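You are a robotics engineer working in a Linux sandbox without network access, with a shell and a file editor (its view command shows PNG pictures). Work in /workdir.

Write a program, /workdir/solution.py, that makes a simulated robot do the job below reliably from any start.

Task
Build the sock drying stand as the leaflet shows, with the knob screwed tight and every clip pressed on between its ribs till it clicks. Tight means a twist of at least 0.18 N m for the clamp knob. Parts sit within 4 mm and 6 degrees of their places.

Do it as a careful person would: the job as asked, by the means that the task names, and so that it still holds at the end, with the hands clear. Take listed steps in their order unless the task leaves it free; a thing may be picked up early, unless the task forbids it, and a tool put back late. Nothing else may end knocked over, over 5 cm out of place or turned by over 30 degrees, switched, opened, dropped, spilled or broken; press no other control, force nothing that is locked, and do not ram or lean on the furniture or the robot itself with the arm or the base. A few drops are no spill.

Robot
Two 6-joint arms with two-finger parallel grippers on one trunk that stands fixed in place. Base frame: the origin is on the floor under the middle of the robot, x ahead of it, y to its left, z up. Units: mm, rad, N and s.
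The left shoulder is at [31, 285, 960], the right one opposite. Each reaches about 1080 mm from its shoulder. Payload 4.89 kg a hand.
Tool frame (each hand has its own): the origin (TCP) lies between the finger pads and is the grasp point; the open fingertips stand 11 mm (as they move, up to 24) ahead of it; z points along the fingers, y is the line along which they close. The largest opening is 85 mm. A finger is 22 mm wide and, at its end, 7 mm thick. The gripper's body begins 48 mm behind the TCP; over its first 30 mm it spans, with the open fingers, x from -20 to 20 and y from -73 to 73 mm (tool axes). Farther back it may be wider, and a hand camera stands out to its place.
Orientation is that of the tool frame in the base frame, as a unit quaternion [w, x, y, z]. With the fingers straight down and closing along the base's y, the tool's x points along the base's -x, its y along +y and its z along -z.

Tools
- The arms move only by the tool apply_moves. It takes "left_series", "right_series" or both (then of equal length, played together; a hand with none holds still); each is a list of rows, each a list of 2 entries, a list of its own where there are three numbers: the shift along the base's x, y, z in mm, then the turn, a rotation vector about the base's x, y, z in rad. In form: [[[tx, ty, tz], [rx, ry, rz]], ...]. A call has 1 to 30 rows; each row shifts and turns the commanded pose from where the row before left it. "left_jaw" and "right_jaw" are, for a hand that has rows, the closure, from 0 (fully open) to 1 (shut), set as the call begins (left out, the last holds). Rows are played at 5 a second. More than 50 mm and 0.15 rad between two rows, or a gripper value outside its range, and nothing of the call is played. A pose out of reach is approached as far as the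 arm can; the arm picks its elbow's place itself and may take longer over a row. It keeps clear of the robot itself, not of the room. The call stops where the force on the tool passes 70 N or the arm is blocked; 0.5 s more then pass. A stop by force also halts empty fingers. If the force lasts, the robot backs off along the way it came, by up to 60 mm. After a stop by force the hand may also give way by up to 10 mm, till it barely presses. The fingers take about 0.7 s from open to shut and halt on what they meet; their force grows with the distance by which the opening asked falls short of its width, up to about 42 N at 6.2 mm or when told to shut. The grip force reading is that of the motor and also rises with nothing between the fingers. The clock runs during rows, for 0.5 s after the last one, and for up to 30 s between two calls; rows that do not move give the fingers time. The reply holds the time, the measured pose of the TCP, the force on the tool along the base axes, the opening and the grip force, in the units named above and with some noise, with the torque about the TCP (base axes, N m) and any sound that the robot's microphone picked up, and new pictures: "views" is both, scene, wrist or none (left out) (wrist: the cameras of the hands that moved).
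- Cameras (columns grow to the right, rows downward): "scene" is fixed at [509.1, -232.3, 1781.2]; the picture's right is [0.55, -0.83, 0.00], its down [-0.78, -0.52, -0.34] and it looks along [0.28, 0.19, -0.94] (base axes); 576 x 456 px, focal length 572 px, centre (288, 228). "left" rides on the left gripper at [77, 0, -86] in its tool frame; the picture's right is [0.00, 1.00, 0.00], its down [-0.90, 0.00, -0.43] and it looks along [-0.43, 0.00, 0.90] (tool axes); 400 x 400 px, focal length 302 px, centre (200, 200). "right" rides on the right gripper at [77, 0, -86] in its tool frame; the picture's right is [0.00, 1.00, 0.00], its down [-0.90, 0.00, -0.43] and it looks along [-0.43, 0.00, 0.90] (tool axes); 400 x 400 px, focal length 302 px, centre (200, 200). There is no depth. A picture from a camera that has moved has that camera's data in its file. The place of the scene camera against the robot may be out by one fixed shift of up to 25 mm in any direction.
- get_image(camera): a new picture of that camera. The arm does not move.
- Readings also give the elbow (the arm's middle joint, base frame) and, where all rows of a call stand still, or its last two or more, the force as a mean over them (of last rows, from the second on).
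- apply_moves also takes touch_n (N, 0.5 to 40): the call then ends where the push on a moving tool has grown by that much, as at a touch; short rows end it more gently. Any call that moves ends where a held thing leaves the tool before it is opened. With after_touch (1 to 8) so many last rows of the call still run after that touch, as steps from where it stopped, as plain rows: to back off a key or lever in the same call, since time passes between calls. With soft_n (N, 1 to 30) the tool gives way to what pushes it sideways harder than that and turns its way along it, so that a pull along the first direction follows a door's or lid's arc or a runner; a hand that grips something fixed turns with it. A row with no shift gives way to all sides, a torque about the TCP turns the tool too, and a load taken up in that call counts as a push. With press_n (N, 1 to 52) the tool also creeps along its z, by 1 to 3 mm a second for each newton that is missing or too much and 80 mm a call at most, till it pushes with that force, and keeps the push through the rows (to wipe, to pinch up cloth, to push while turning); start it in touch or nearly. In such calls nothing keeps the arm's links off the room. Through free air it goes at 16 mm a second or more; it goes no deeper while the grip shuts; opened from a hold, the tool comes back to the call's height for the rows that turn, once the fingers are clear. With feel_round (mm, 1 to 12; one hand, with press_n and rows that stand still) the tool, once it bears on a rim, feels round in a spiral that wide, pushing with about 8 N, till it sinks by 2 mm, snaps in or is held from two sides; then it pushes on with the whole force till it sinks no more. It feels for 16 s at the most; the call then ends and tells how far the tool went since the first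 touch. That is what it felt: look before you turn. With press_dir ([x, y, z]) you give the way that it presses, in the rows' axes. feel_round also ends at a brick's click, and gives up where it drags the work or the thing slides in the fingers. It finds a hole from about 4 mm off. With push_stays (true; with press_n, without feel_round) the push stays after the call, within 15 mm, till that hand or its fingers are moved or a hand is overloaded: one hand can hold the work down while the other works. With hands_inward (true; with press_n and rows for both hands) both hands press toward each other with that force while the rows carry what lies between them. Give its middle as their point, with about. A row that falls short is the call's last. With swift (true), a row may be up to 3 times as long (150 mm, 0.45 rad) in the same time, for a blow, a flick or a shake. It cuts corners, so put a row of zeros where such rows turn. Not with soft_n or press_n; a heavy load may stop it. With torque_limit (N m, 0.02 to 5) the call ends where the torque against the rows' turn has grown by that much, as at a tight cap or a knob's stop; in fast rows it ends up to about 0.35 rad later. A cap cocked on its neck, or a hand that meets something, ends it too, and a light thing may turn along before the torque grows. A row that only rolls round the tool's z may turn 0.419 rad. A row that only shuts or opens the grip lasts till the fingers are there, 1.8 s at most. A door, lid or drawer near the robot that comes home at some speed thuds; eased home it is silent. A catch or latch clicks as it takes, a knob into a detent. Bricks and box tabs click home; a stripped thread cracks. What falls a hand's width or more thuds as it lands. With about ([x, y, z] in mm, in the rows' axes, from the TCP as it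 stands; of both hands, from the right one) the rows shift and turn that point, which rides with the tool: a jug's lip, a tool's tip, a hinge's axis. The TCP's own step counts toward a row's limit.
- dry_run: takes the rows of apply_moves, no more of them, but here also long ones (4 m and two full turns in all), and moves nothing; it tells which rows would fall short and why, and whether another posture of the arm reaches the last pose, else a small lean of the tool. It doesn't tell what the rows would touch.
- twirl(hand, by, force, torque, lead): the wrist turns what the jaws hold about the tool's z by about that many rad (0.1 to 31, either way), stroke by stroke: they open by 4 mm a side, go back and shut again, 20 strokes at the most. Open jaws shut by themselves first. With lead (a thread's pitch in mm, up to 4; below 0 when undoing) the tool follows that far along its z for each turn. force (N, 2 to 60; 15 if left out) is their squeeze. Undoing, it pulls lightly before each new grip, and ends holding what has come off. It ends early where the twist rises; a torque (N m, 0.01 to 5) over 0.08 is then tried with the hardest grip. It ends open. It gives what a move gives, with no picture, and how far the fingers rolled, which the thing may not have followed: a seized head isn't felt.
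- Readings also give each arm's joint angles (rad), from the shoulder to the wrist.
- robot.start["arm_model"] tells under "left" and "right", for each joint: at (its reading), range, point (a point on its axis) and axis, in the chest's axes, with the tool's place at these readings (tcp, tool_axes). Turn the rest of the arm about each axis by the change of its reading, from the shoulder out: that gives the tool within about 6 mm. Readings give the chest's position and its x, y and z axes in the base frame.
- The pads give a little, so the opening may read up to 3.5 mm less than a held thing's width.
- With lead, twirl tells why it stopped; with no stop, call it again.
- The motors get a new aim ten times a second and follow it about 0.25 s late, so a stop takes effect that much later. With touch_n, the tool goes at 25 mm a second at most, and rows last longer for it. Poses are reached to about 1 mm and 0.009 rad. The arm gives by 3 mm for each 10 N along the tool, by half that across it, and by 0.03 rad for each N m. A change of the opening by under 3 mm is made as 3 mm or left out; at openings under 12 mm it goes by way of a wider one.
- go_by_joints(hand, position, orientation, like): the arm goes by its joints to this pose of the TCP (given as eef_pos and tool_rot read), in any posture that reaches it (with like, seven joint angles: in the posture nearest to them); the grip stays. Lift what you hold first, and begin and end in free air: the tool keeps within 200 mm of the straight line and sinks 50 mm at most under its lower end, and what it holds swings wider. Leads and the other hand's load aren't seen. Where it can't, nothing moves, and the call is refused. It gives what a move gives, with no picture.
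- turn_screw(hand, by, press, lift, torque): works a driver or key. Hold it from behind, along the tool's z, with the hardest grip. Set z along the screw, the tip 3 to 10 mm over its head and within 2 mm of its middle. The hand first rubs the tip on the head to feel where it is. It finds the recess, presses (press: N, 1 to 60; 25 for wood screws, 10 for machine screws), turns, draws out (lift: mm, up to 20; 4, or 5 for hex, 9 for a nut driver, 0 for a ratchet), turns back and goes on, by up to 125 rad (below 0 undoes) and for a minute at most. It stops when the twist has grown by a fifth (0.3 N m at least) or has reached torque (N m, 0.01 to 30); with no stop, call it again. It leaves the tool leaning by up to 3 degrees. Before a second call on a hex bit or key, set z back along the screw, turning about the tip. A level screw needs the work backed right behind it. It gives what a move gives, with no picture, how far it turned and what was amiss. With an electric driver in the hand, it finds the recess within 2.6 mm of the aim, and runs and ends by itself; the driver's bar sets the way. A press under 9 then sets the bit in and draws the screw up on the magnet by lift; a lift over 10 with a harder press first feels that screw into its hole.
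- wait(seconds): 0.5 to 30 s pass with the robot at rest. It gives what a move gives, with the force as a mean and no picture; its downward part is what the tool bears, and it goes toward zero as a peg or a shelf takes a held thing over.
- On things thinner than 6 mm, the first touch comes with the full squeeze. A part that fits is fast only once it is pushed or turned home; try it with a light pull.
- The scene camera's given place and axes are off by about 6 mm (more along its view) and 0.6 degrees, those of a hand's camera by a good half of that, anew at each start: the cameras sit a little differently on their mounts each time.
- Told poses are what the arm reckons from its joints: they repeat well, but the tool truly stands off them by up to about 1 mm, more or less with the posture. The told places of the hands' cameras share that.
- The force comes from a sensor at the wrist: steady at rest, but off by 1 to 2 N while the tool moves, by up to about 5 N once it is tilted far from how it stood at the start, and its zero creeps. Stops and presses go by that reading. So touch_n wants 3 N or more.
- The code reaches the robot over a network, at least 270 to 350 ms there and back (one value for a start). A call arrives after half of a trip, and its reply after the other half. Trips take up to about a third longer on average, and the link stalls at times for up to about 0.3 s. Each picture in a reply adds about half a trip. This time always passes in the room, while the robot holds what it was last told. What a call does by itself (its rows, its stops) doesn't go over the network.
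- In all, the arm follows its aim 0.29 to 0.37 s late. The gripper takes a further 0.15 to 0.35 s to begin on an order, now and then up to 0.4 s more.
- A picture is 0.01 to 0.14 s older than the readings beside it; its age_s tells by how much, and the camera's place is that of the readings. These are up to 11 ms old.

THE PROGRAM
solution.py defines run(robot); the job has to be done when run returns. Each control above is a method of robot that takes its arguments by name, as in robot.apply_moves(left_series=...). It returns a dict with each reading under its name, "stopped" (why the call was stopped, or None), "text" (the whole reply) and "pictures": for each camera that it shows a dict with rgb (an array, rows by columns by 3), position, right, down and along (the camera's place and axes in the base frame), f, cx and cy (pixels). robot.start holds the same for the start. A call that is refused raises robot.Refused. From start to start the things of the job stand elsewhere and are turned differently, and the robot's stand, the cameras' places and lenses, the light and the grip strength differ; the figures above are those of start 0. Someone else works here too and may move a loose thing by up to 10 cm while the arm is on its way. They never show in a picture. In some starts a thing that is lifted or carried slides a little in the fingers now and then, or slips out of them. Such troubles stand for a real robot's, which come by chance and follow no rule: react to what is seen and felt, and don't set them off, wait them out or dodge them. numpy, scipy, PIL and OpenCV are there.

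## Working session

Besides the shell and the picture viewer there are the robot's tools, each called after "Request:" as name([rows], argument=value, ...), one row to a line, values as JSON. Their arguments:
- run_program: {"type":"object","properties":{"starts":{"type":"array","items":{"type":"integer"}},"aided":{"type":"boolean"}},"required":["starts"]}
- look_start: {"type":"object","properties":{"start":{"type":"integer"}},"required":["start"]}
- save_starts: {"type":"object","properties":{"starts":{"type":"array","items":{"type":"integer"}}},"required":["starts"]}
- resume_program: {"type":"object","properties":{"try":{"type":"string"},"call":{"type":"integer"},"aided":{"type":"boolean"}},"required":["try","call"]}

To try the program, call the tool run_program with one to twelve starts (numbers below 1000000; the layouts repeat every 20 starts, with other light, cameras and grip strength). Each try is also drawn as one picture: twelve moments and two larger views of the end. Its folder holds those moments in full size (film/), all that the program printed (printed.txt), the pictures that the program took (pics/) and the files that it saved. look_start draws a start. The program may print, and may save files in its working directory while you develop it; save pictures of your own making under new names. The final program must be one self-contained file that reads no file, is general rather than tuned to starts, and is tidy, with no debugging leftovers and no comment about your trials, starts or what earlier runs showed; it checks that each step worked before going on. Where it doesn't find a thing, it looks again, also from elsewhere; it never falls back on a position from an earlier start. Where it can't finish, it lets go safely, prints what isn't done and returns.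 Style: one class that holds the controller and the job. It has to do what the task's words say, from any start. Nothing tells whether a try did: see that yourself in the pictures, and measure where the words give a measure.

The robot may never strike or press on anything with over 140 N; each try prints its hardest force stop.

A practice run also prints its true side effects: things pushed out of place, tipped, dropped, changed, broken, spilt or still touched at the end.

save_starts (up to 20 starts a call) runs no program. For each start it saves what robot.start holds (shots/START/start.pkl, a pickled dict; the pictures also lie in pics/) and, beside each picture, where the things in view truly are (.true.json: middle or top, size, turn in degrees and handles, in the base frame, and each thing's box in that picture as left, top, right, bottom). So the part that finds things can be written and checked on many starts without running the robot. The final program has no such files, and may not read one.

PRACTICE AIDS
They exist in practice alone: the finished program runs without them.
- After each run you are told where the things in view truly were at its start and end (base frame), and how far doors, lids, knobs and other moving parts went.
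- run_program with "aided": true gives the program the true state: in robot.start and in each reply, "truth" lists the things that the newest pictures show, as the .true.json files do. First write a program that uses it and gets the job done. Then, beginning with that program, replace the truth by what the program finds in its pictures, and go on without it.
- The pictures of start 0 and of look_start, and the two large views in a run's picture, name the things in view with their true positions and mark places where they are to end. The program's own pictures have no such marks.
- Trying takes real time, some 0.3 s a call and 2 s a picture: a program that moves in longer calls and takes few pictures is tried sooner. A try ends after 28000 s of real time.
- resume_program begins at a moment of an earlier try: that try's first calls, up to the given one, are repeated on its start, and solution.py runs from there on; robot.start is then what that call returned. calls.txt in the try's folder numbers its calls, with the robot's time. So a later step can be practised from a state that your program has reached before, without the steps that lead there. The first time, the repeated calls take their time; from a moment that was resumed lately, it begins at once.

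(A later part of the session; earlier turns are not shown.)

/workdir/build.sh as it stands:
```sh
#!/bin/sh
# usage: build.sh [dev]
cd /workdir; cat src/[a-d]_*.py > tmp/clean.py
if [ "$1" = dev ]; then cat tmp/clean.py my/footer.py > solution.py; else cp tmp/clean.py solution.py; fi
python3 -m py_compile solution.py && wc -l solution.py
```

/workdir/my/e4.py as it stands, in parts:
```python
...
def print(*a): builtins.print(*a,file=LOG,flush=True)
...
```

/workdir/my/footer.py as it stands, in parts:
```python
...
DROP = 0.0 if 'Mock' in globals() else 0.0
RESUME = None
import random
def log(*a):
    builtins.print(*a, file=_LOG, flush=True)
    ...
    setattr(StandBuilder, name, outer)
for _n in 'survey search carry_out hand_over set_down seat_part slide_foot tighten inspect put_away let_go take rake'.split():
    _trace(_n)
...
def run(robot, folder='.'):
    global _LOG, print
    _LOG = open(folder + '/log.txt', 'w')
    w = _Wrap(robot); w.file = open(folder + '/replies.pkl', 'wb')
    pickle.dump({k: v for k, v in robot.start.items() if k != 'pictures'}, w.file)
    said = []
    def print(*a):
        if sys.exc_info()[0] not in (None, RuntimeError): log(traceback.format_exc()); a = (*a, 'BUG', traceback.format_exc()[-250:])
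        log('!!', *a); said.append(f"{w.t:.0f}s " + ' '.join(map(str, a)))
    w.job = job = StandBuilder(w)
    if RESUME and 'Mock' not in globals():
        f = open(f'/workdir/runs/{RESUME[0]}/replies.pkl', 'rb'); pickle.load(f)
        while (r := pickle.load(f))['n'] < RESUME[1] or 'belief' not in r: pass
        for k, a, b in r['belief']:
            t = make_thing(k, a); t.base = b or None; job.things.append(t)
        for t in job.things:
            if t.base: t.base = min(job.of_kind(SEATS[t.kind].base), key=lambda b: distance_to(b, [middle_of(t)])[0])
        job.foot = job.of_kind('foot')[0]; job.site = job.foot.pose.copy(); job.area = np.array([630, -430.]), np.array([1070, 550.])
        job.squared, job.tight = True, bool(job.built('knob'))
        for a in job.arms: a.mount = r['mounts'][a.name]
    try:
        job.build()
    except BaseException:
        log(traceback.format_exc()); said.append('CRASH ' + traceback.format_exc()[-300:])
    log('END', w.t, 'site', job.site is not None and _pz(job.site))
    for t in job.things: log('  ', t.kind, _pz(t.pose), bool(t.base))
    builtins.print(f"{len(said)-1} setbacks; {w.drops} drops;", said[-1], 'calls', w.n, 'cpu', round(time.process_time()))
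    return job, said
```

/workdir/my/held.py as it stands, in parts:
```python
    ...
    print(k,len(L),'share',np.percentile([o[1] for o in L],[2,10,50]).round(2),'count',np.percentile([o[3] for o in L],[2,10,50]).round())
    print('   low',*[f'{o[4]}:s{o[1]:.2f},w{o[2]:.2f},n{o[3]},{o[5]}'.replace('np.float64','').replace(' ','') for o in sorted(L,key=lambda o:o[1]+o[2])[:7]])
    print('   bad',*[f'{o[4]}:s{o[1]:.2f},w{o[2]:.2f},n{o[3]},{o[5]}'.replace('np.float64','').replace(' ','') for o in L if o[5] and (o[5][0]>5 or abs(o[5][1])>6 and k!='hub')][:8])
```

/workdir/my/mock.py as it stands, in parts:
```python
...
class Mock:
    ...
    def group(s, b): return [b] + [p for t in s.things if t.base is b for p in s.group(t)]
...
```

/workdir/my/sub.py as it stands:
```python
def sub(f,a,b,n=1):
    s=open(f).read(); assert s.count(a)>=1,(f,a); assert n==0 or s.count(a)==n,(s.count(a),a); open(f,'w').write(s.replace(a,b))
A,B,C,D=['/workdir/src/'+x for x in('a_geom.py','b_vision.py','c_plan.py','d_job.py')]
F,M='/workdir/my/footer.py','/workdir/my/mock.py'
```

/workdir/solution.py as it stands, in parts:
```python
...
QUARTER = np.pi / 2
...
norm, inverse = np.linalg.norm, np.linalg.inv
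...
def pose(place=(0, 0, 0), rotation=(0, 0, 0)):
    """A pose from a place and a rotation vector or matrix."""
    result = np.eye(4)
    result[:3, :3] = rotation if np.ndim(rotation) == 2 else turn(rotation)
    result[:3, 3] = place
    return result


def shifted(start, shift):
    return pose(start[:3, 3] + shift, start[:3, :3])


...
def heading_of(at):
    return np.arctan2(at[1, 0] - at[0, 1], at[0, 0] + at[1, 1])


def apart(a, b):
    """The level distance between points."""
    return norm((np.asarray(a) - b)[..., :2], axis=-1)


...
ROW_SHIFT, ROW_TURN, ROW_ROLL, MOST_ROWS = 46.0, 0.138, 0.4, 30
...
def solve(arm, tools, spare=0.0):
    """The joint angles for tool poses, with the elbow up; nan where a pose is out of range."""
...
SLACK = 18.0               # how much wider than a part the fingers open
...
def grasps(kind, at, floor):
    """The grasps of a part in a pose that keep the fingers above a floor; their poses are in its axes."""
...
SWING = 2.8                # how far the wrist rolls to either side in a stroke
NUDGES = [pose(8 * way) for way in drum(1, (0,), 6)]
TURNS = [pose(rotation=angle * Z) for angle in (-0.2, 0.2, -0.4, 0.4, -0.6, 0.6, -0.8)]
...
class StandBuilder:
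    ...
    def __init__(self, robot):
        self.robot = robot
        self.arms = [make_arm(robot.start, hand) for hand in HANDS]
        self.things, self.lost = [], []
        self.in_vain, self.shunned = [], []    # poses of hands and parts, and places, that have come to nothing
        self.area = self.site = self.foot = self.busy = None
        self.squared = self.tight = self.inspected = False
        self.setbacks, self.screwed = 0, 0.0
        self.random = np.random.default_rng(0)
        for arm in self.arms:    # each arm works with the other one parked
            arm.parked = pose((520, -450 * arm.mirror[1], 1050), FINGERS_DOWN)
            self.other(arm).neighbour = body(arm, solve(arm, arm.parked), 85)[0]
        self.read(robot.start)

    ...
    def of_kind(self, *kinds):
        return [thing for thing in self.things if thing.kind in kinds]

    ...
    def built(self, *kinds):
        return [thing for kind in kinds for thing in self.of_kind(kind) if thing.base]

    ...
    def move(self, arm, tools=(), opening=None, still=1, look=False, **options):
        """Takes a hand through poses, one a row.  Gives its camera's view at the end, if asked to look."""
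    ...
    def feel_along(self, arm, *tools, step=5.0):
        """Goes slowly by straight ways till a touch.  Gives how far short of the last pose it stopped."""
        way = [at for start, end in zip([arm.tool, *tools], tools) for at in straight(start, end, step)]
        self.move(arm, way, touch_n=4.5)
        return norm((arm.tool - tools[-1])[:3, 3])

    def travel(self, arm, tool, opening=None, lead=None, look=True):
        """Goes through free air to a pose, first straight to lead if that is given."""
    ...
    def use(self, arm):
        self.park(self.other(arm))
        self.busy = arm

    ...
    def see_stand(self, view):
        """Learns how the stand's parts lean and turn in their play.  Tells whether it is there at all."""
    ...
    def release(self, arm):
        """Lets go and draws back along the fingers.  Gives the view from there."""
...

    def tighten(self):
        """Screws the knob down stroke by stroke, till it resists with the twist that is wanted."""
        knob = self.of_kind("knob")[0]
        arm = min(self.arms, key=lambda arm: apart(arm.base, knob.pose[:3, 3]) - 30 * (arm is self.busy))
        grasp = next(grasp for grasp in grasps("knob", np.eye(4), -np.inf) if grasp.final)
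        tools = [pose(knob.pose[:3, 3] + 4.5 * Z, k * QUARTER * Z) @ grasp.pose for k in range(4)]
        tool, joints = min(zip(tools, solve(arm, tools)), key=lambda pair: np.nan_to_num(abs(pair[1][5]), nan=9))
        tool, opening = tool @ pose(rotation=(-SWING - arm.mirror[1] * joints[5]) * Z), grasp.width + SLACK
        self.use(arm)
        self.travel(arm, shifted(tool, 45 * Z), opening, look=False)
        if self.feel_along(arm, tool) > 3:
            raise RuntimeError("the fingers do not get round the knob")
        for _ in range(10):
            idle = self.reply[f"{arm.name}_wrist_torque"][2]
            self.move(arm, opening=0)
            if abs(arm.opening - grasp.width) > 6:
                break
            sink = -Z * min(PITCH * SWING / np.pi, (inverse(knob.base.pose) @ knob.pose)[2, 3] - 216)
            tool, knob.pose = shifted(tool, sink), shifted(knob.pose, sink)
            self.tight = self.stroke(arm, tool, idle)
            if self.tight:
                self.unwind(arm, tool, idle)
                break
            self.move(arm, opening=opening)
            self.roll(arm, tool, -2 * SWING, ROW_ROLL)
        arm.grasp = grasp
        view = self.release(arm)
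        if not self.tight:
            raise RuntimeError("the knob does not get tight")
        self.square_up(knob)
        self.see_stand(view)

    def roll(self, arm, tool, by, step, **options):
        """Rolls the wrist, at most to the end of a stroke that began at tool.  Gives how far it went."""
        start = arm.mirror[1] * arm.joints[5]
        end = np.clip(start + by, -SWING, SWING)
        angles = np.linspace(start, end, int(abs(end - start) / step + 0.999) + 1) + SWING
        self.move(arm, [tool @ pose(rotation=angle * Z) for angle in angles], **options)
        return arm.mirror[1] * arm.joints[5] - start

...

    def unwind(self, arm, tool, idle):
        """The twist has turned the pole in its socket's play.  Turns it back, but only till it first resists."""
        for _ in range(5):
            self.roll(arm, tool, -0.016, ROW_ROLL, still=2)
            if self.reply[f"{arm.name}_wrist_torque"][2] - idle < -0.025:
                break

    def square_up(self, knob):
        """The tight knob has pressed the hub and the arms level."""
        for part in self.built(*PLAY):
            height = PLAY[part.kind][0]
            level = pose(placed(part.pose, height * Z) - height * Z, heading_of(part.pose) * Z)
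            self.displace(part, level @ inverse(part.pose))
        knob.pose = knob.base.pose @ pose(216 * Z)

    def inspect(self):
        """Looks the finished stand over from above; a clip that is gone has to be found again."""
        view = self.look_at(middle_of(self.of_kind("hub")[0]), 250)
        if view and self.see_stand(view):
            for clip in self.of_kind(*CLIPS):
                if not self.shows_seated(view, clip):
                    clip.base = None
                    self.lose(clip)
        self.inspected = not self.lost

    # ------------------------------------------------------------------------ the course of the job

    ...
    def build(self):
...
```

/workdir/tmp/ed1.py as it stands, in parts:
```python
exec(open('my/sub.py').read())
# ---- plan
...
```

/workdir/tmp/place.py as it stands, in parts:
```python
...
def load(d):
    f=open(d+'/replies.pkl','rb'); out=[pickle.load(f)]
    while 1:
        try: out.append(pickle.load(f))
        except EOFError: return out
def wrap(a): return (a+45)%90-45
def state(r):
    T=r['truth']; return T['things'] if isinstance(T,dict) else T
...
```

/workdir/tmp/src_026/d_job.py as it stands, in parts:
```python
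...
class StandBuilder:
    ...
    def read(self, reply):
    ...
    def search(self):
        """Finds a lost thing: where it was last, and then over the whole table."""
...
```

```bash
cd /workdir && export OPENBLAS_NUM_THREADS=1 && timeout 550 python tmp/pl9.py 023 024 025 2>&1 | head -c 7000; ls runs/026_start508; ls start0 start0/pics; cat start0/pics/000_scene.json | head -c 1500; ls shots/0 shots/0/pics
```

```text
023_start412 arms seen -13.4 true -13.8 | foot seen -11.2 true -14 | [0.03, 0.08, 0.12, 0.25, 0.28]
023_start413 arms seen -13.2 true -13.3 | foot seen -12.7 true -13 | [0.06, 0.1, 0.11, 0.22, 0.28]
023_start414 arms seen -12.9 true -12.7 | foot seen -13.2 true -14 | [0.04, 0.07, 0.08, 0.14, 0.26]
023_start415 arms seen -14.2 true -14.4 | foot seen -13.3 true -13 | [0.06, 0.04, 0.1, 0.17, 0.3]
023_start416 arms seen -13.9 true -13.7 | foot seen -13.4 true -14 | [0.21, 0.18, 0.09, 0.24, 0.33]
023_start417 arms seen -13.2 true -13.5 | foot seen -12.9 true -13 | [0.05, 0.06, 0.13, 0.24, 0.3]
023_start418 arms seen -13.4 true -13.4 | foot seen -13.2 true -13 | [0.06, 0.1, 0.14, 0.25, 0.31]
023_start419 arms seen -13.0 true -13.0 | foot seen -13.1 true -13 | [0.03, 0.01, 0.09, 0.18, 0.24]
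023_start420 arms seen -16.7 true -16.5 | foot seen -13.1 true -16 | [0.02, 0.01, 0.05, 0.25, 0.26]
023_start421 arms seen -12.6 true -12.8 | foot seen -12.7 true -13 | [0.19, 0.17, 0.08, 0.24, 0.33]
023_start423 arms seen -12.6 true -12.7 | foot seen -13.0 true -13 | [0.02, 0.04, 0.15, 0.23, 0.31]
024_start412 arms seen -12.5 true -13.0 | foot seen -16.9 true -13 | [0.04, 0.05, 0.11, 0.17, 0.24]
024_start422 arms seen -11.5 true -11.8 | foot seen -12.7 true -13 | [0.01, 0.04, 0.16, 0.25, 0.32]
024_start424 arms seen -13.5 true -13.3 | foot seen -12.9 true -13 | [0.01, 0.01, 0.04, 0.2, 0.26]
024_start425 arms seen -12.7 true -13.0 | foot seen -12.7 true -13 | [-0.03, 0.04, 0.11, 0.2, 0.25]
024_start426 arms seen -13.5 true -13.6 | foot seen -13.1 true -13 | [0.01, 0.01, 0.12, 0.19, 0.27]
024_start427 arms seen -14.1 true -13.9 | foot seen -13.2 true -13 | [0.06, 0.11, 0.14, 0.24, 0.25]
024_start428 arms seen -16.1 true -16.8 | foot seen -13.2 true -17 | [0.2, 0.18, 0.09, 0.23, 0.31]
024_start429 arms seen -12.4 true -13.0 | foot seen -12.9 true -13 | [0.05, 0.06, 0.14, 0.2, 0.3]
024_start430 arms seen -13.3 true -13.7 | foot seen -12.9 true -13 | [0.02, 0.05, 0.17, 0.26, 0.26]
024_start431 arms seen -13.9 true -14.0 | foot seen -12.7 true -13 | [0.12, 0.2, 0.19, 0.22, 0.26]
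024_start433 arms seen -13.5 true -13.7 | foot seen -13.3 true -13 | [0.06, 0.07, 0.16, 0.24, 0.3]
024_start434 arms seen -13.5 true -13.9 | foot seen -13.6 true -14 | [0.0, 0.02, 0.02, 0.12, 0.29]
025_start435 arms seen -12.9 true -13.3 | foot seen -12.9 true -13 | [0.05, 0.08, 0.11, 0.15, 0.28]
025_start436 arms seen -13.4 true -13.8 | foot seen -13.0 true -13 | [0.15, 0.16, 0.06, 0.21, 0.29]
025_start437 arms seen -15.1 true -14.5 | foot seen -12.9 true -13 | [0.08, 0.14, 0.19, 0.25, 0.33]
025_start438 arms seen -13.4 true -13.4 | foot seen -12.7 true -13 | [0.13, 0.18, 0.04, 0.23, 0.39]
025_start439 arms seen -12.6 true -12.8 | foot seen -13.0 true -13 | [0.02, 0.05, 0.16, 0.2, 0.31]
025_start440 arms seen -14.1 true -14.4 | foot seen -13.0 true -14 | [0.04, 0.03, 0.05, 0.17, 0.29]
025_start441 arms seen -13.3 true -13.5 | foot seen -13.0 true -13 | [0.05, 0.05, 0.13, 0.16, 0.28]
025_start442 arms seen -13.1 true -13.5 | foot seen -13.2 true -13 | [0.04, 0.11, 0.12, 0.18, 0.27]
025_start443 arms seen -14.8 true -15.0 | foot seen -13.0 true -14 | [0.03, 0.08, 0.14, 0.01, 0.26]
025_start444 arms seen -12.6 true -12.8 | foot seen -12.7 true -13 | [0.04, 0.01, 0.02, 0.2, 0.32]
025_start445 arms seen -12.3 true -12.3 | foot seen -12.9 true -13 | [0.01, 0.03, 0.17, 0.21, 0.31]
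025_start446 arms seen -12.9 true -13.1 | foot seen -12.7 true -13 | [0.18, 0.24, 0.17, 0.11, 0.28]
0.17 0.26
calls.txt
film
film.png
pics
printed.txt
solution.py
start0:
pics

start0/pics:
000_left.json
000_left.png
000_right.json
000_right.png
000_scene.json
000_scene.png
{"position": [509.1, -232.3, 1781.2], "right": [0.5523, -0.8336, 0.0], "down": [-0.7837, -0.5192, -0.341], "along": [0.2843, 0.1883, -0.9401], "f": 572.2, "cx": 288.0, "cy": 228.0, "age_s": 0.042}shots/0:
pics
start.pkl

shots/0/pics:
000_left.json
000_left.png
000_left.true.json
000_right.json
000_right.png
000_right.true.json
000_scene.json
000_scene.png
000_scene.true.json
```

View /workdir/runs/026_start508/film.png

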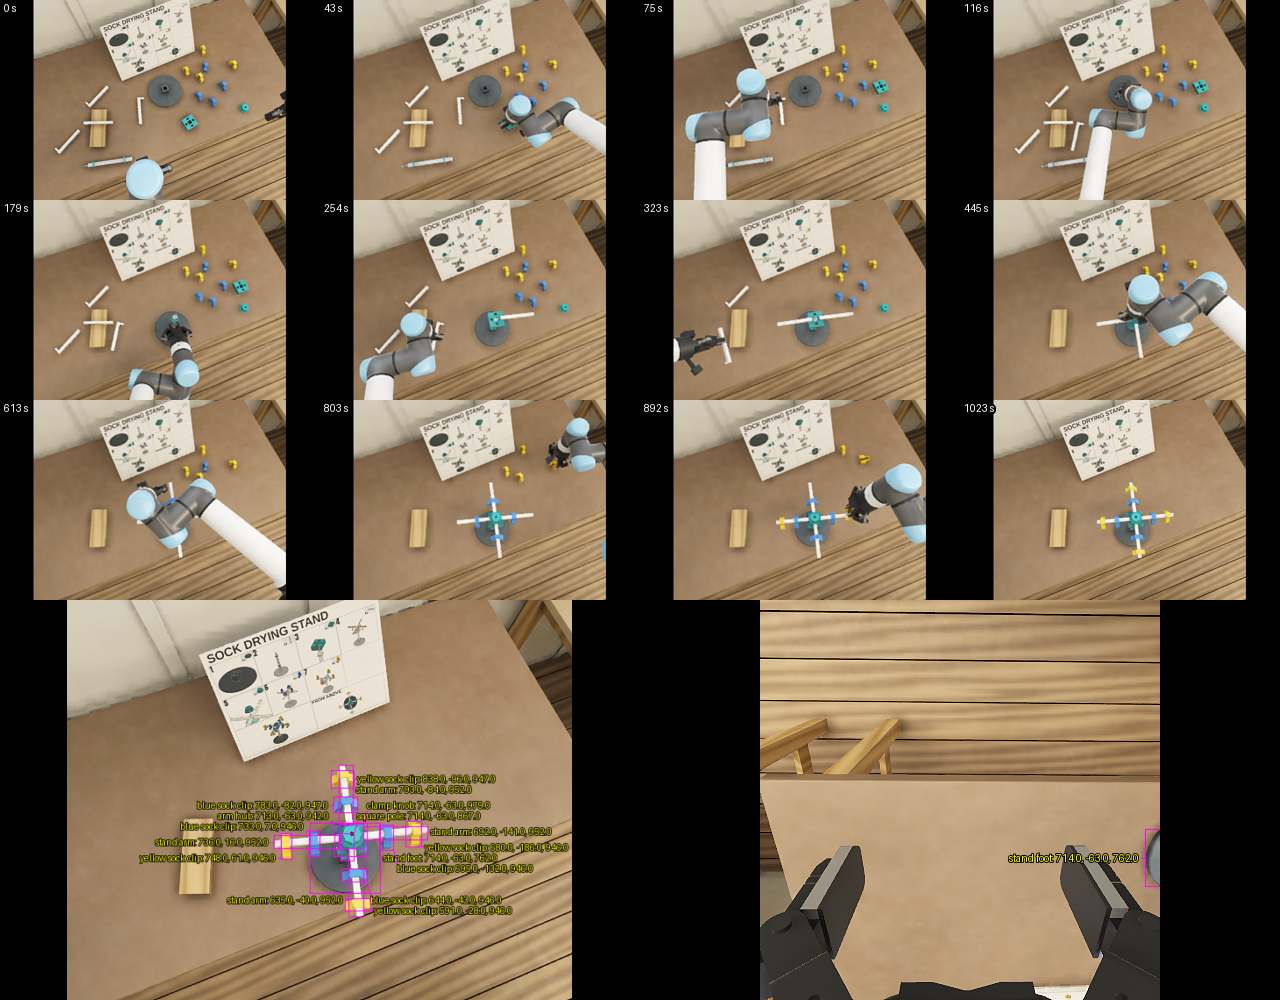

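```bash
cd /workdir && cat shots/0/pics/000_scene.true.json | head -c 2500; ls runs/026_start508/film; cat runs/026_start508/printed.txt; tail -5 runs/026_start508/calls.txt
```

```text
{"time_s": 0.0, "things": [{"name": "stand foot", "centre": [884.0, -57.0, 762.0], "size": [170.0, 170.0, 44.0], "yaw": -145.0, "tilt": 0, "foot_top_z": [740.0, 784.0], "box": [269, 177, 357, 260]}, {"name": "square pole", "centre": [690.0, 296.0, 753.0], "size": [26.0, 26.0, 231.0], "yaw": 89.0, "tilt": 90, "foot_top_z": [740.0, 766.0], "box": [61, 169, 156, 237]}, {"name": "arm hub", "centre": [685.0, -123.0, 752.0], "size": [58.0, 58.0, 24.0], "yaw": 87.0, "tilt": 0, "foot_top_z": [740.0, 764.0], "box": [263, 298, 307, 345]}, {"name": "stand arm", "centre": [799.0, 325.0, 762.0], "size": [136.0, 12.0, 37.0], "yaw": -94.0, "tilt": 0, "foot_top_z": [744.0, 781.0], "box": [100, 126, 156, 170]}, {"name": "stand arm", "centre": [799.0, 145.0, 746.0], "size": [136.0, 12.0, 37.0], "yaw": 54.0, "tilt": 90, "foot_top_z": [740.0, 752.0], "box": [193, 166, 221, 232]}, {"name": "stand arm", "centre": [1078.0, 207.0, 746.0], "size": [136.0, 12.0, 37.0], "yaw": 80.0, "tilt": 90, "foot_top_z": [740.0, 752.0], "box": [235, 58, 285, 106]}, {"name": "stand arm", "centre": [998.0, 355.0, 749.0], "size": [136.0, 12.0, 37.0], "yaw": 81.0, "tilt": 9, "foot_top_z": [720.0, 778.0], "box": [153, 55, 202, 97]}, {"name": "clamp knob", "centre": [674.0, -350.0, 751.0], "size": [48.0, 48.0, 22.0], "yaw": 107.0, "tilt": 0, "foot_top_z": [740.0, 762.0], "box": [376, 384, 404, 413]}, {"name": "blue sock clip", "centre": [851.0, -239.0, 766.0], "size": [16.0, 46.0, 53.0], "yaw": -65.0, "tilt": 0, "foot_top_z": [740.0, 793.0], "box": [380, 266, 395, 294]}, {"name": "blue sock clip", "centre": [747.0, -287.0, 766.0], "size":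 [16.0, 46.0, 53.0], "yaw": -81.0, "tilt": 0, "foot_top_z": [740.0, 793.0], "box": [371, 328, 391, 357]}, {"name": "blue sock clip", "centre": [752.0, -365.0, 766.0], "size": [16.0, 46.0, 53.0], "yaw": -68.0, "tilt": 0, "foot_top_z": [740.0, 793.0], "box": [413, 349, 431, 379]}, {"name": "blue sock clip", "centre": [750.0, -435.0, 748.0], "size": [16.0, 46.0, 53.0], "yaw": -6.0, "tilt": 90, "foot_top_z": [740.0, 756.0], "box": [439, 368, 476, 403]}, {"name": "yellow sock clip", "centre": [922.0, -276.0, 766.0], "size": [16.0, 46.0, 53.0], "yaw": -92.0, "tilt": 0, "foot_top_z": [740.0, 793.0], "box": [411, 247, 434, 274]}, {"name": "yellow sock clip", "centre": [956.0, -235.0, 766.0], "size": [16.0, 46.0, 53.0], "yaw": -107.0, "tilt": 0, "foot_top_z": [740.0, 793.0], "box": [400, 221, 425, 247]}, {"name": "yellow sock clip", "centre": [975.0, -344.0, 766.0], "size": [100_0s.png
01_43s.png
02_75s.png
03_116s.png
04_179s.png
05_254s.png
06_323s.png
07_445s.png
08_613s.png
09_803s.png
10_892s.png
11_1023s.png
Setback: the arm slipped out of the hand.
Setback: the blue slipped out of the hand.
Setback: the yellow slipped out of the hand.
The stand is built.
323 1009.7 s apply_moves
324 1012.6 s apply_moves
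325 1014.6 s apply_moves
326 1018.9 s apply_moves
327 1022.9 s apply_moves
```

```bash
cd /workdir && export OPENBLAS_NUM_THREADS=1 && cat > tmp/pl10.py <<'E'
import sys,glob,re,numpy as np
runs=sys.argv[1:]; sys.argv=sys.argv[:1]
exec(open('tmp/place.py').read().split('for run in')[0])
R=[];M=[]
for d in [d for run in runs for d in sorted(glob.glob(f'runs/{run}_start*'))]:
    rs=load(d); L=open(d+'/log.txt').read().split('\n')
    if not any(l.startswith('inspect') for l in L): continue
    r=[r for r in rs if r.get('truth')][-1]; T=state(r)
    Y=[t for t in T if 'yellow' in t['name']]
    if len(Y)<4: continue
    c=np.mean([t['centre'] for t in Y],0)
    def offs(P,c):
        v=np.array(P)[:,:2]-c[:2]; a=np.degrees(np.arctan2(v[:,1],v[:,0])); o=np.argsort((a+58)%360); return 2.24*wrap(a[o]+13)
    E=L[next(i for i,l in enumerate(L) if l.startswith('END')):]
    P=lambda k:[eval(re.search(r'\[.*?\]',l).group(0)) for l in E if l.startswith('   '+k+' ')]
    hub=next(t for t in T if 'knob' in t['name'])
    a=offs([t['centre'] for t in Y],np.array(hub['centre'])); b=offs(P('yellow'),np.array(P('knob')[0]))
    R.append(b-a); M.append([(a.max()+a.min())/2,a.mean(),(b.max()+b.min())/2,b.mean()])
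    i=next(k for k,l in enumerate(L) if l.startswith('tighten')); j=next(k for k in range(i,len(L)) if 'stroke' in L[k] and 'True' in L[k])
    ns=[int(re.match(r'\s+#(\d+)',l).group(1)) for l in L[j-2:j+8] if re.match(r'\s+#(\d+)',l)]
    h='left' if 'left_series' in rs[ns[0]]['args'] else 'right'
    print(d[5:],a.round(1),b.round(1),h[0],[(round(np.degrees(rs[n][h+'_joint angles'][6]-rs[n-1][h+'_joint angles'][6]),1),rs[n][h+'_wrist_torque'][2],rs[n][h+'_opening']) for n in ns[1:7]][-6:] if len(R)%4==0 else '')
R=np.array(R);M=np.array(M);print('per arm',R.mean().round(2),(R-R.mean(1,keepdims=True)).std().round(2),R.mean(1).std().round(2)); print('midrange true vs seen mid, seen mean',(M[:,2]-M[:,0]).std().round(2),(M[:,3]-M[:,0]).std().round(2),(M[:,2]-M[:,0]).mean().round(2))
E
timeout 550 python tmp/pl10.py 021 023 024 025 2>&1 | sed 's/np.float64//g' | head -c 6000
```

```text
021_start352 [-2.3 -2.1 -2.1 -2.6] [-3.1 -2.4 -1.7 -2.8] r 
021_start353 [-2.3 -0.1 -2.3 -2.3] [-2.1 -0.9 -4.  -2.8] r 
021_start354 [-1.1 -6.5 -2.3 -2.1] [-1.9 -6.8 -4.  -3.8] r 
021_start355 [-0.1  0.8 -2.3 -0.1] [-0.4  1.3 -2.1 -0.8] r [((7.2), 0.27, 33.6), ((0.2), 0.0, 52.8), ((0.0), -0.01, 52.8)]
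021_start356 [-2.3 -3.3 -2.1 -3.3] [-3.6 -3.3 -1.8 -3.5] r 
021_start357 [-9.6 -6.2 -8.4 -8.7] [-9.7 -6.3 -7.3 -6.4] r 
021_start358 [-2.3 -2.3 -1.1 -1.3] [-0.8 -1.1 -0.9 -1.8] r 
021_start359 [-0.1 -1.3  1.8  0.8] [ 0.1 -2.6  1.4  1.5] r [((7.3), 0.3, 35.9), ((0.7), -0.01, 52.5), ((-0.4), -0.02, 52.5)]
021_start360 [-4.3 -1.3 -2.6 -1.1] [-4.3 -1.  -2.7 -2.2] r 
021_start361 [-4.3 -4.5 -4.5 -3. ] [-3.6 -3.5 -4.2 -2.9] r 
021_start363 [-0.1 -4.3 -4.3 -1.3] [ 0.2 -3.7 -2.4 -0.9] r 
021_start366 [-1.1 -4.3 -3.3 -2.3] [-0.4 -3.8 -3.6 -1.6] r [((14.3), 0.33, 33.5), ((0.7), 0.0, 52.7), ((-0.6), -0.02, 52.7)]
023_start412 [-2.3 -2.3 -1.3 -1.1] [-0.5 -1.9 -2.  -0.8] r 
023_start413 [-1.3  0.8 -1.1 -1.3] [-2.4  0.5  0.4 -1. ] r 
023_start414 [-0.4  1.8  0.8  0.8] [-1.6  0.3  0.3  1.1] r 
023_start415 [-3.3 -2.3 -4.3 -3. ] [-1.9 -2.6 -4.5 -3.4] r [((7.5), 0.3, 33.6), ((-0.4), 0.01, 33.6), ((-1.2), 0.0, 33.6), ((-1.1), -0.03, 33.6), ((-0.5), -0.19, 33.6), ((0.1), 0.0, 52.8)]
023_start416 [-0.4  0.8 -3.3 -3.5] [-2.  -2.  -3.2 -2.4] r 
023_start417 [-2.1 -0.1 -2.3 -0.1] [-2.5  1.  -0.7 -0.4] r 
023_start418 [-1.3 -1.1 -2.3  0.8] [-1.7 -0.8 -2.5  0.2] r 
023_start419 [-1.1 -0.4  0.6  0.8] [-0.5  1.1 -1.  -1.6] r [((7.4), 0.24, 33.6), ((-0.3), 0.08, 33.6), ((-1.4), -0.01, 33.6), ((-0.8), -0.04, 33.6), ((-0.9), -0.07, 33.6), ((-0.1), 0.0, 52.8)]
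023_start420 [-7.4 -7.4 -9.6 -6.5] [ -8.5  -7.9 -10.5  -7.4] r 
023_start421 [ 0.8  0.8 -0.4  0.8] [ 0.6  1.3 -0.8  0.6] r 
023_start423 [ 0.8  2.8 -1.1 -0.1] [ 0.9  2.7 -1.   0.1] r 
024_start412 [ 1.8 -0.4 -0.1 -1.1] [ 3.1  0.9 -0.6 -1.8] r [((7.3), 0.24, 36.0), ((-0.3), 0.01, 36.0), ((-1.1), 0.02, 36.0), ((-0.6), -0.14, 36.0), ((-0.4), 0.0, 52.4), ((0.4), -0.01, 52.8)]
024_start422 [1.8 4.  1.8 2.8] [1.7 5.1 3.8 1.6] r 
024_start424 [-0.1  0.8 -4.5  0.8] [ 0.2 -1.1 -5.9  1.4] r 
024_start425 [-1.3 -0.1 -0.1  1.8] [-2.4  0.3  1.6  0.8] r 
024_start426 [-2.3 -1.1 -0.4 -1.3] [-3.7 -0.5  0.6 -1.9] r [((7.2), 0.27, 33.5), ((-0.4), -0.01, 33.5), ((-1.0), -0.01, 33.5), ((-0.7), -0.1, 33.5), ((0.0), 0.01, 52.8), ((0.0), 0.01, 52.8)]
024_start427 [-1.1 -2.1 -3.3 -1.3] [-2.2 -3.1 -3.8 -2.5] r 
024_start428 [-8.4 -7.4 -9.6 -8.7] [-6.9 -6.6 -8.5 -7.4] r 
024_start429 [-0.4 -0.1 -1.1  1.8] [ 0.3  1.4 -0.4  2.4] r 
024_start430 [-3.3  0.6 -2.3 -0.9] [-2.1  0.8 -3.4  0. ] r [((7.5), 0.26, 35.5), ((-0.3), -0.01, 35.5), ((-1.1), 0.0, 35.5), ((-1.0), -0.09, 35.5), ((0.1), -0.02, 52.8), ((-0.5), -0.04, 52.8)]
024_start431 [-0.1 -3.3 -5.5 -0.1] [ 0.  -2.5 -6.2 -0.5] r 
024_start433 [-1.3 -1.1 -3.3 -0.4] [-1.8 -1.5 -3.  -0.2] r 
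024_start434 [-2.3 -1.1 -2.1 -2.3] [-2.  -1.5 -1.7 -0.9] r 
025_start435 [-1.1 -1.1 -0.4 -0.1] [-1.4 -0.9  0.7  0.7] r [((7.2), 0.28, 36.0), ((-0.7), -0.03, 36.0), ((-0.3), -0.16, 36.0), ((0.1), 0.0, 52.8), ((-0.9), -0.01, 52.8)]
025_start436 [-3.3 -2.3 -2.3  0.8] [-2.3 -1.4 -2.1  1.2] r 
025_start437 [-2.3 -3.3 -4.3 -3.5] [-4.1 -5.  -4.4 -4.3] r 
025_start438 [-1.3 -0.1 -1.1 -1.3] [-1.9 -1.6 -1.4 -0.2] r 
025_start439 [ 0.8 -0.1 -0.1  0.8] [0.2 0.4 0.2 0.4] r [((7.4), 0.31, 36.1), ((-0.5), 0.01, 36.1), ((-1.0), 0.01, 36.1), ((-0.6), -0.01, 36.1), ((-1.0), -0.15, 36.1), ((-0.6), 0.01, 52.4)]
025_start440 [-2.3 -2.3 -3.3 -4.3] [-2.5 -1.4 -3.2 -3.8] r 
025_start441 [-1.3 -0.4 -2.3 -0.1] [-0.3 -0.1 -3.5 -0.2] r 
025_start442 [-1.3 -0.4 -2.1 -1.1] [ 0.2 -0.7 -2.7 -0.1] r 
025_start443 [-6.5 -1.3 -5.5 -4.3] [-5.3 -1.9 -7.6 -4.4] r [((14.5), 0.26, 34.1), ((-0.4), 0.16, 33.5), ((-0.9), 0.0, 33.5), ((-0.7), 0.0, 33.5), ((-0.9), -0.04, 33.5), ((0.0), 0.01, 52.8)]
025_start444 [ 0.8  1.1 -1.1  0.6] [-0.7  2.7  0.8 -0.4] r 
025_start445 [0.8 0.6 2.  3. ] [ 0.2 -0.6  2.5  3.3] r 
025_start446 [-1.1 -0.4 -1.3  1.8] [-1.6 -1.   0.3  1.7] r 
per arm 0.01 0.79 0.53
midrange true vs seen mid, seen mean 0.57 0.52 -0.1
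```

```bash
cd /workdir && sed -n 1,75p src/a_geom.py | head -c 4500; grep -n "knob" src/a_geom.py; for s in 025_start443 024_start431 025_start437 023_start414; do grep -n "^inspect" -A3 runs/$s/log.txt | cut -c1-150; done
```

```text
"""Builds the sock drying stand of the leaflet.

Foot, pole, hub, four arms, knob, blue clips on the inner slots, yellow clips on the outer ones.
Every thing is a model of convex solids that is fitted to the hand cameras' pictures.  A planner
chooses hands and grasps, with a set-down or a handover where one grasp will not do.
Lengths are in mm, angles in rad, and poses are 4 x 4 matrices in the base frame.
"""
import functools
import itertools
from types import SimpleNamespace as Record

import cv2
import numpy as np
from scipy.sparse.csgraph import dijkstra
from scipy.spatial import ConvexHull
from scipy.spatial.distance import cdist
from scipy.spatial.transform import Rotation

cv2.setNumThreads(1)

# ---------------------------------------------------------------------------- geometry

X, Y, Z = np.eye(3)
QUARTER = np.pi / 2
DEGREE = np.pi / 180
TABLE = 740.0
HANDS = ("left", "right")
norm, inverse = np.linalg.norm, np.linalg.inv


def turn(vector):
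    return cv2.Rodrigues(np.array(vector, float))[0]


def turn_between(start, end):
    """The rotation vector, in base axes, that turns one pose into another."""
    return Rotation.from_matrix(end[:3, :3] @ start[:3, :3].T).as_rotvec()


def pose(place=(0, 0, 0), rotation=(0, 0, 0)):
    """A pose from a place and a rotation vector or matrix."""
    result = np.eye(4)
    result[:3, :3] = rotation if np.ndim(rotation) == 2 else turn(rotation)
    result[:3, 3] = place
    return result


def shifted(start, shift):
    return pose(start[:3, 3] + shift, start[:3, :3])


def placed(at, points):
    return np.asarray(points, float) @ at[:3, :3].T + at[:3, 3]


def unit(vector):
    return vector / norm(vector, axis=-1, keepdims=True)


def heading_of(at):
    return np.arctan2(at[1, 0] - at[0, 1], at[0, 0] + at[1, 1])


def apart(a, b):
    """The level distance between points."""
    return norm((np.asarray(a) - b)[..., :2], axis=-1)


def repeats(at, poses):
    """How many of these poses are much the same as this one."""
    return sum(norm((at - other)[:3, 3]) < 15 and norm(turn_between(at, other)) < 0.2 for other in poses)


def tool_axes(pointing, closing):
    return np.column_stack([np.cross(closing, pointing), closing, pointing])
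3:Foot, pole, hub, four arms, knob, blue clips on the inner slots, yellow clips on the outer ones.
173:    knob=make_shape([("teal", drum(24.2, (0, 4), 24)), ("teal", drum(16.3, (4, 22), 24))]
599:inspect 
600-    #291 t848.8 cpu0.6 r n8 {'views': 'wrist', 'right_jaw': 0.0} p[700.1, -38.9, 1180.6] F[-0.1, 0.2, -0.8] Tz0.02 o85.2 g0.0  right joints allow 
601-  refit pole@[765.0, 0.0, 752.0] -> fit(n743 s0.81 w0.71) err[2.3, 0.2, 0.5] yaw-16/166.0 tilt0/0
602-  refit hub@[764.0, -1.0, 930.0] -> fit(n705 s0.80 w0.68) err[2.3, 0.0, -0.0] yaw163/-15.0 tilt0/0
577:inspect 
578-    #277 t834.7 cpu0.3 r n7 {'views': 'wrist', 'right_jaw': 0.0} p[721.9, -58.6, 1191.8] F[0.1, 0.0, -0.3] Tz0.01 o85.3 g0.1  right joints allow a
579-  refit pole@[721.0, -58.0, 752.0] -> fit(n714 s0.95 w0.94) err[2.4, 1.1, 0.3] yaw-14/167.0 tilt0/0
580-  refit hub@[722.0, -58.0, 930.0] -> fit(n693 s0.95 w0.93) err[3.4, 1.1, -0.2] yaw76/-14.0 tilt0/0
641:inspect 
642-    #301 t917.2 cpu0.3 r n8 {'views': 'wrist', 'right_jaw': 0.0} p[721.1, -44.2, 1191.7] F[0.8, 0.6, 0.1] Tz0.01 o85.2 g0.1  right joints allow a 
643-  refit pole@[723.0, -45.0, 752.0] -> fit(n747 s0.70 w0.62) err[0.4, 1.9, 0.5] yaw-13/167.0 tilt0/0
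644-  refit hub@[723.0, -45.0, 930.0] -> fit(n733 s0.69 w0.61) err[0.3, 2.1, -0.1] yaw77/-105.0 tilt0/0
565:inspect 
566-    #262 t789.4 cpu0.4 r n7 {'views': 'wrist', 'right_jaw': 0.0} p[713.3, -47.1, 1192.4] F[0.6, 0.5, 0.1] Tz0.0 o85.2 g0.0  right joints allow a t
567-  refit pole@[714.0, -50.0, 752.0] -> fit(n697 s0.93 w0.86) err[0.9, -1.6, -0.5] yaw-12/166.0 tilt1/0
568-  refit hub@[712.0, -49.0, 930.0] -> fit(n681 s0.93 w0.86) err[0.3, -1.1, -0.0] yaw167/-13.0 tilt1/0
```

```bash
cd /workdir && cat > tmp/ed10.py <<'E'
exec(open('my/sub.py').read())
sub(D,'''        knob = self.of_kind("knob")[0]
        arm = min(self.arms, key=lambda arm: apart(arm.base, knob.pose[:3, 3]) - 30 * (arm is self.busy))
        grasp = next(grasp for grasp in grasps("knob", np.eye(4), -np.inf) if grasp.final)
        tools = [pose(knob.pose[:3, 3] + 4.5 * Z, k * QUARTER * Z) @ grasp.pose for k in range(4)]
        tool, joints = min(zip(tools, solve(arm, tools)), key=lambda pair: np.nan_to_num(abs(pair[1][5]), nan=9))
        tool, opening = tool @ pose(rotation=(-SWING - arm.mirror[1] * joints[5]) * Z), grasp.width + SLACK
        self.use(arm)
        self.travel(arm, shifted(tool, 45 * Z), opening, look=False)
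''','''        knob = self.of_kind("knob")[0]
        arm, tool, _ = self.knob_hand(knob)
        opening = arm.grasp.width + SLACK
        self.travel(arm, shifted(tool, 45 * Z), opening, look=False)
''')
sub(D,'''    def tighten(self):
''','''    def knob_hand(self, knob):
        """Gives the nearer hand, its pose round the knob at the start of a stroke, and its pose square to the knob."""
        arm = min(self.arms, key=lambda arm: apart(arm.base, knob.pose[:3, 3]) - 30 * (arm is self.busy))
        arm.grasp = next(grasp for grasp in grasps("knob", np.eye(4), -np.inf) if grasp.final)
        tools = [pose(knob.pose[:3, 3] + 4.5 * Z, (heading_of(knob.pose) + k * QUARTER) * Z) @ arm.grasp.pose
                 for k in range(4)]
        tool, joints = min(zip(tools, solve(arm, tools)), key=lambda pair: np.nan_to_num(abs(pair[1][5]), nan=9))
        self.use(arm)
        return arm, tool @ pose(rotation=(-SWING - arm.mirror[1] * joints[5]) * Z), tool

    def tighten(self):
''')
sub(D,'''            if abs(arm.opening - grasp.width) > 6:
                break
            sink''','''            if abs(arm.opening - arm.grasp.width) > 6:
                break
            sink''')
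sub(D,'''            if self.tight:
                self.unwind(arm, tool, idle)
                break
''','''            if self.tight:    # the twist has turned the pole in its socket, so it is turned back
                self.ease_round(arm, tool, -0.08, idle)
                break
''')
sub(D,'''        arm.grasp = grasp
        view = self.release(arm)
        if not self.tight:
            raise RuntimeError("the knob does not get tight")
        self.square_up(knob)
        self.see_stand(view)
''','''        heading = heading_of(arm.tool @ inverse(arm.grasp.pose))
        view = self.release(arm)
        if not self.tight:
            raise RuntimeError("the knob does not get tight")
        self.square_up(knob)
        self.see_stand(view)
        knob.pose = pose(knob.pose[:3, 3], heading * Z)
''')
sub(D,'''    def unwind(self, arm, tool, idle):
        """The twist has turned the pole in its socket's play.  Turns it back, but only till it first resists."""
        for _ in range(5):
            self.roll(arm, tool, -0.016, ROW_ROLL, still=2)
            if self.reply[f"{arm.name}_wrist_torque"][2] - idle < -0.025:
                break
''','''    def ease_round(self, arm, tool, by, idle):
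        """Turns the stand's top by the tight knob, within the pole's play: only till it first resists."""
        steps = int(abs(by) / 0.017) + 1
        for _ in range(steps):
            self.roll(arm, tool, by / steps, ROW_ROLL, still=2)
            if np.sign(by) * (self.reply[f"{arm.name}_wrist_torque"][2] - idle) > 0.025:
                break
''')
sub(D,'''        self.inspected = not self.lost

''','''            askew = np.angle(sum(np.exp(4j * (heading_of(part.pose) - heading_of(self.site)))
                                 for part in self.built("arm"))) / 4
            if not self.lost and self.straightenings < 3 and ASKEW[0] < abs(askew) < ASKEW[1]:
                self.straighten(askew)
                return
        self.inspected = not self.lost

    def straighten(self, askew):
        """Turns the stand's top back so that its arms lie along the foot's axes."""
        self.straightenings += 1
        knob = self.of_kind("knob")[0]
        arm, start, tool = self.knob_hand(knob)
        before = knob.pose
        if not self.see_stand(self.travel(arm, shifted(tool, 45 * Z), arm.grasp.width + SLACK)):
            raise RuntimeError("the stand does not show under the hand")
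        start, tool = (shifted(at, (knob.pose - before)[:3, 3]) for at in (start, tool))
        if self.feel_along(arm, shifted(tool, 30 * Z), tool) > 3:
            raise RuntimeError("the fingers do not get round the knob")
        idle = self.reply[f"{arm.name}_wrist_torque"][2]
        self.move(arm, opening=arm.grasp.width - 3)
        self.ease_round(arm, start, 0.8 * askew, idle)
        self.release(arm)

''')
sub(D,'''        self.setbacks, self.screwed = 0, 0.0
''','''        self.setbacks, self.straightenings, self.screwed = 0, 0, 0.0
''')
sub(D,'''NUDGES = [''','''ASKEW = (0.014, 0.048)     # arms that lie off the site's heading by less are right; by more, the foot has turned too
NUDGES = [''')
sub(F,"put_away let_go take rake'","put_away let_go take rake straighten'")
sub(F,'''        job.build()
''','''        job.build()
        if EXTRA and job.inspected and 'Mock' not in globals():
            log('EXTRA'); job.straightenings = 9
            for a in EXTRA:
                job.straighten(a * (1 if job.random.random() < 2 else -1)); job.inspect()
''')
sub(F,"RESUME = None\n","RESUME = None\nEXTRA = (-0.022, 0.022, 0.022, -0.022)\n")
E
python tmp/ed10.py && ./build.sh dev && export OPENBLAS_NUM_THREADS=1 && cat my/all.sh && sed -i 's/^ASKEW = (0.014, 0.048) /ASKEW = (0.0, 0.048) /' solution.py && timeout 560 my/all.sh 0:1 1:2 2>&1 | cut -c1-250 | tail -8; grep -n "^straighten" -A14 tmp/m0_1/log.txt | cut -c1-170 | head -40
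```

```text
2188 solution.py
#!/bin/bash
# all.sh layouts... : two mock processes
export OPENBLAS_NUM_THREADS=1; cd /workdir
printf '%s\n' "$@" | xargs -P2 -n1 python3 my/mock.py 2>&1 | grep -v 'setbacks;\|^ *$' | cut -c1-${W:-420}
== 1:2: built 15/15 screw 37.8 stops 27 presses 10 sim 723s wall 36s  
== 0:1: built 15/15 screw 37.8 stops 30 presses 9 sim 878s wall 52s  
626:straighten -0.020093181229331947
627-    #289 t830.6 cpu0.4 r n6 {'views': 'wrist', 'right_jaw': 0.38} p[727.1, -60.0, 1047.8] F[0, 0, 0] Tz0.0 o52.5 g0  
628-  refit pole@[727.0, -60.0, 752.0] -> fit(n850 s0.95 w0.93) err[0.1, 0.0, 0.0] yaw-14/-14 tilt0/0
629-  refit hub@[727.0, -60.0, 930.0] -> fit(n774 s0.97 w0.96) err[-0.0, -0.1, 0.0] yaw76/-14 tilt0/0
630-  refit arm@[722.0, -79.0, 954.0] -> fit(n262 s0.96 w0.92) err[0.0, -0.1, -0.0] yaw-104/-104 tilt0/0
631-  refit arm@[732.0, -41.0, 954.0] -> fit(n109 s0.98 w0.96) err[-0.0, 0.0, 0.1] yaw76/76 tilt0/0
632-  refit arm@[746.0, -65.0, 954.0] -> fit(n91 s0.96 w0.94) err[0.0, 0.1, 0.1] yaw-14/-14 tilt0/0
633-  refit arm@[707.0, -55.0, 954.0] -> fit(n248 s0.97 w0.95) err[-0.2, 0.1, -0.1] yaw166/166 tilt0/0
634-    #290 t834.1 cpu0.4 r n12 {'touch_n': 4.5} p[726.9, -60.0, 1002.8] F[0, 0, 0] Tz0.0 o52.5 g0  
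635-    #291 t835.6 cpu0.0 r n1 {'right_jaw': 0.63} p[726.9, -60.0, 1002.8] F[0, 0, 0] Tz0.22879838000005365 o34 g0  
636-    #292 t837.2 cpu0.0 r n4 {} p[726.9, -60.0, 1002.7] F[0, 0, 0] Tz0.21690880000005391 o34 g0  
637-    #293 t838.7 cpu0.0 r n1 {'right_jaw': 0.38} p[726.9, -60.0, 1002.7] F[0, 0, 0] Tz0.0 o52.5 g0  
638-    #294 t840.6 cpu0.0 r n5 {'views': 'wrist'} p[726.9, -60.0, 1050.7] F[0, 0, 0] Tz0.0 o52.5 g0  
639-inspect 
640-    #295 t843.4 cpu0.1 r n6 {'views': 'wrist', 'right_jaw': 0.0} p[727.0, -60.1, 1192.1] F[0, 0, 0] Tz0.0 o85.0 g0  
--
655:straighten -0.020351303431439895
656-    #296 t846.2 cpu0.4 r n6 {'views': 'wrist', 'right_jaw': 0.38} p[727.0, -59.9, 1047.7] F[0, 0, 0] Tz0.0 o52.5 g0  
657-  refit pole@[727.0, -60.0, 752.0] -> fit(n847 s0.95 w0.93) err[0.1, 0.1, 0.0] yaw-14/-14 tilt0/0
658-  refit hub@[727.0, -60.0, 930.0] -> fit(n773 s0.97 w0.96) err[-0.0, -0.0, 0.0] yaw76/-14 tilt0/0
659-  refit arm@[722.0, -79.0, 954.0] -> fit(n262 s0.96 w0.92) err[0.0, -0.1, -0.1] yaw-104/-104 tilt0/0
660-  refit arm@[732.0, -41.0, 954.0] -> fit(n109 s0.97 w0.96) err[-0.0, 0.0, 0.1] yaw76/76 tilt0/0
661-  refit arm@[746.0, -65.0, 954.0] -> fit(n91 s0.96 w0.93) err[0.0, 0.1, 0.1] yaw-14/-14 tilt0/0
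662-  refit arm@[707.0, -55.0, 954.0] -> fit(n249 s0.97 w0.96) err[-0.2, 0.1, -0.0] yaw166/166 tilt0/0
663-    #297 t849.5 cpu0.4 r n11 {'touch_n': 4.5} p[726.9, -60.0, 1002.8] F[0, 0, 0] Tz0.0 o52.5 g0  
664-    #298 t851.0 cpu0.0 r n1 {'right_jaw': 0.63} p[726.9, -60.0, 1002.8] F[0, 0, 0] Tz0.21690880000005391 o34 g0  
665-    #299 t852.6 cpu0.0 r n4 {} p[727.0, -60.0, 1002.8] F[0, 0, 0] Tz0.2048009200000533 o34 g0  
666-    #300 t854.1 cpu0.0 r n1 {'right_jaw': 0.38} p[727.0, -60.0, 1002.8] F[0, 0, 0] Tz0.0 o52.5 g0  
667-    #301 t856.0 cpu0.0 r n5 {'views': 'wrist'} p[727.0, -60.0, 1050.8] F[0, 0, 0] Tz0.0 o52.5 g0  
668-inspect 
669-    #302 t858.8 cpu0.1 r n6 {'views': 'wrist', 'right_jaw': 0.0} p[726.9, -60.1, 1192.0] F[0, 0, 0] Tz0.0 o85.0 g0  
--
684:straighten -0.020251279791253157
685-    #303 t861.6 cpu0.4 r n6 {'views': 'wrist', 'right_jaw': 0.38} p[727.0, -59.9, 1047.8] F[0, 0, 0] Tz0.0 o52.5 g0  
686-  refit pole@[727.0, -60.0, 752.0] -> fit(n846 s0.95 w0.94) err[0.1, 0.1, 0.0] yaw-14/-14 tilt0/0
687-  refit hub@[727.0, -60.0, 930.0] -> fit(n773 s0.97 w0.96) err[-0.0, -0.0, 0.0] yaw76/-14 tilt0/0
688-  refit arm@[722.0, -79.0, 954.0] -> fit(n262 s0.96 w0.92) err[0.0, -0.1, -0.0] yaw-104/-104 tilt0/0
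689-  refit arm@[732.0, -41.0, 954.0] -> fit(n108 s0.99 w0.97) err[-0.0, 0.0, 0.1] yaw76/76 tilt0/0
690-  refit arm@[746.0, -65.0, 954.0] -> fit(n91 s0.97 w0.95) err[-0.0, 0.0, 0.1] yaw-14/-14 tilt0/0
691-  refit arm@[707.0, -55.0, 954.0] -> fit(n248 s0.96 w0.94) err[-0.2, 0.1, -0.0] yaw166/166 tilt0/0
```

```bash
cd /workdir && ./build.sh dev && grep -n "^ASKEW\|^EXTRA\|^DROP" solution.py && awk 'length>120' src/*.py; rm -f STOP
```

```text
2188 solution.py
1071:ASKEW = (0.014, 0.048)     # arms that lie off the site's heading by less are right; by more, the foot has turned too
2079:DROP = 0.0 if 'Mock' in globals() else 0.0
2081:EXTRA = (-0.022, 0.022, 0.022, -0.022)
```

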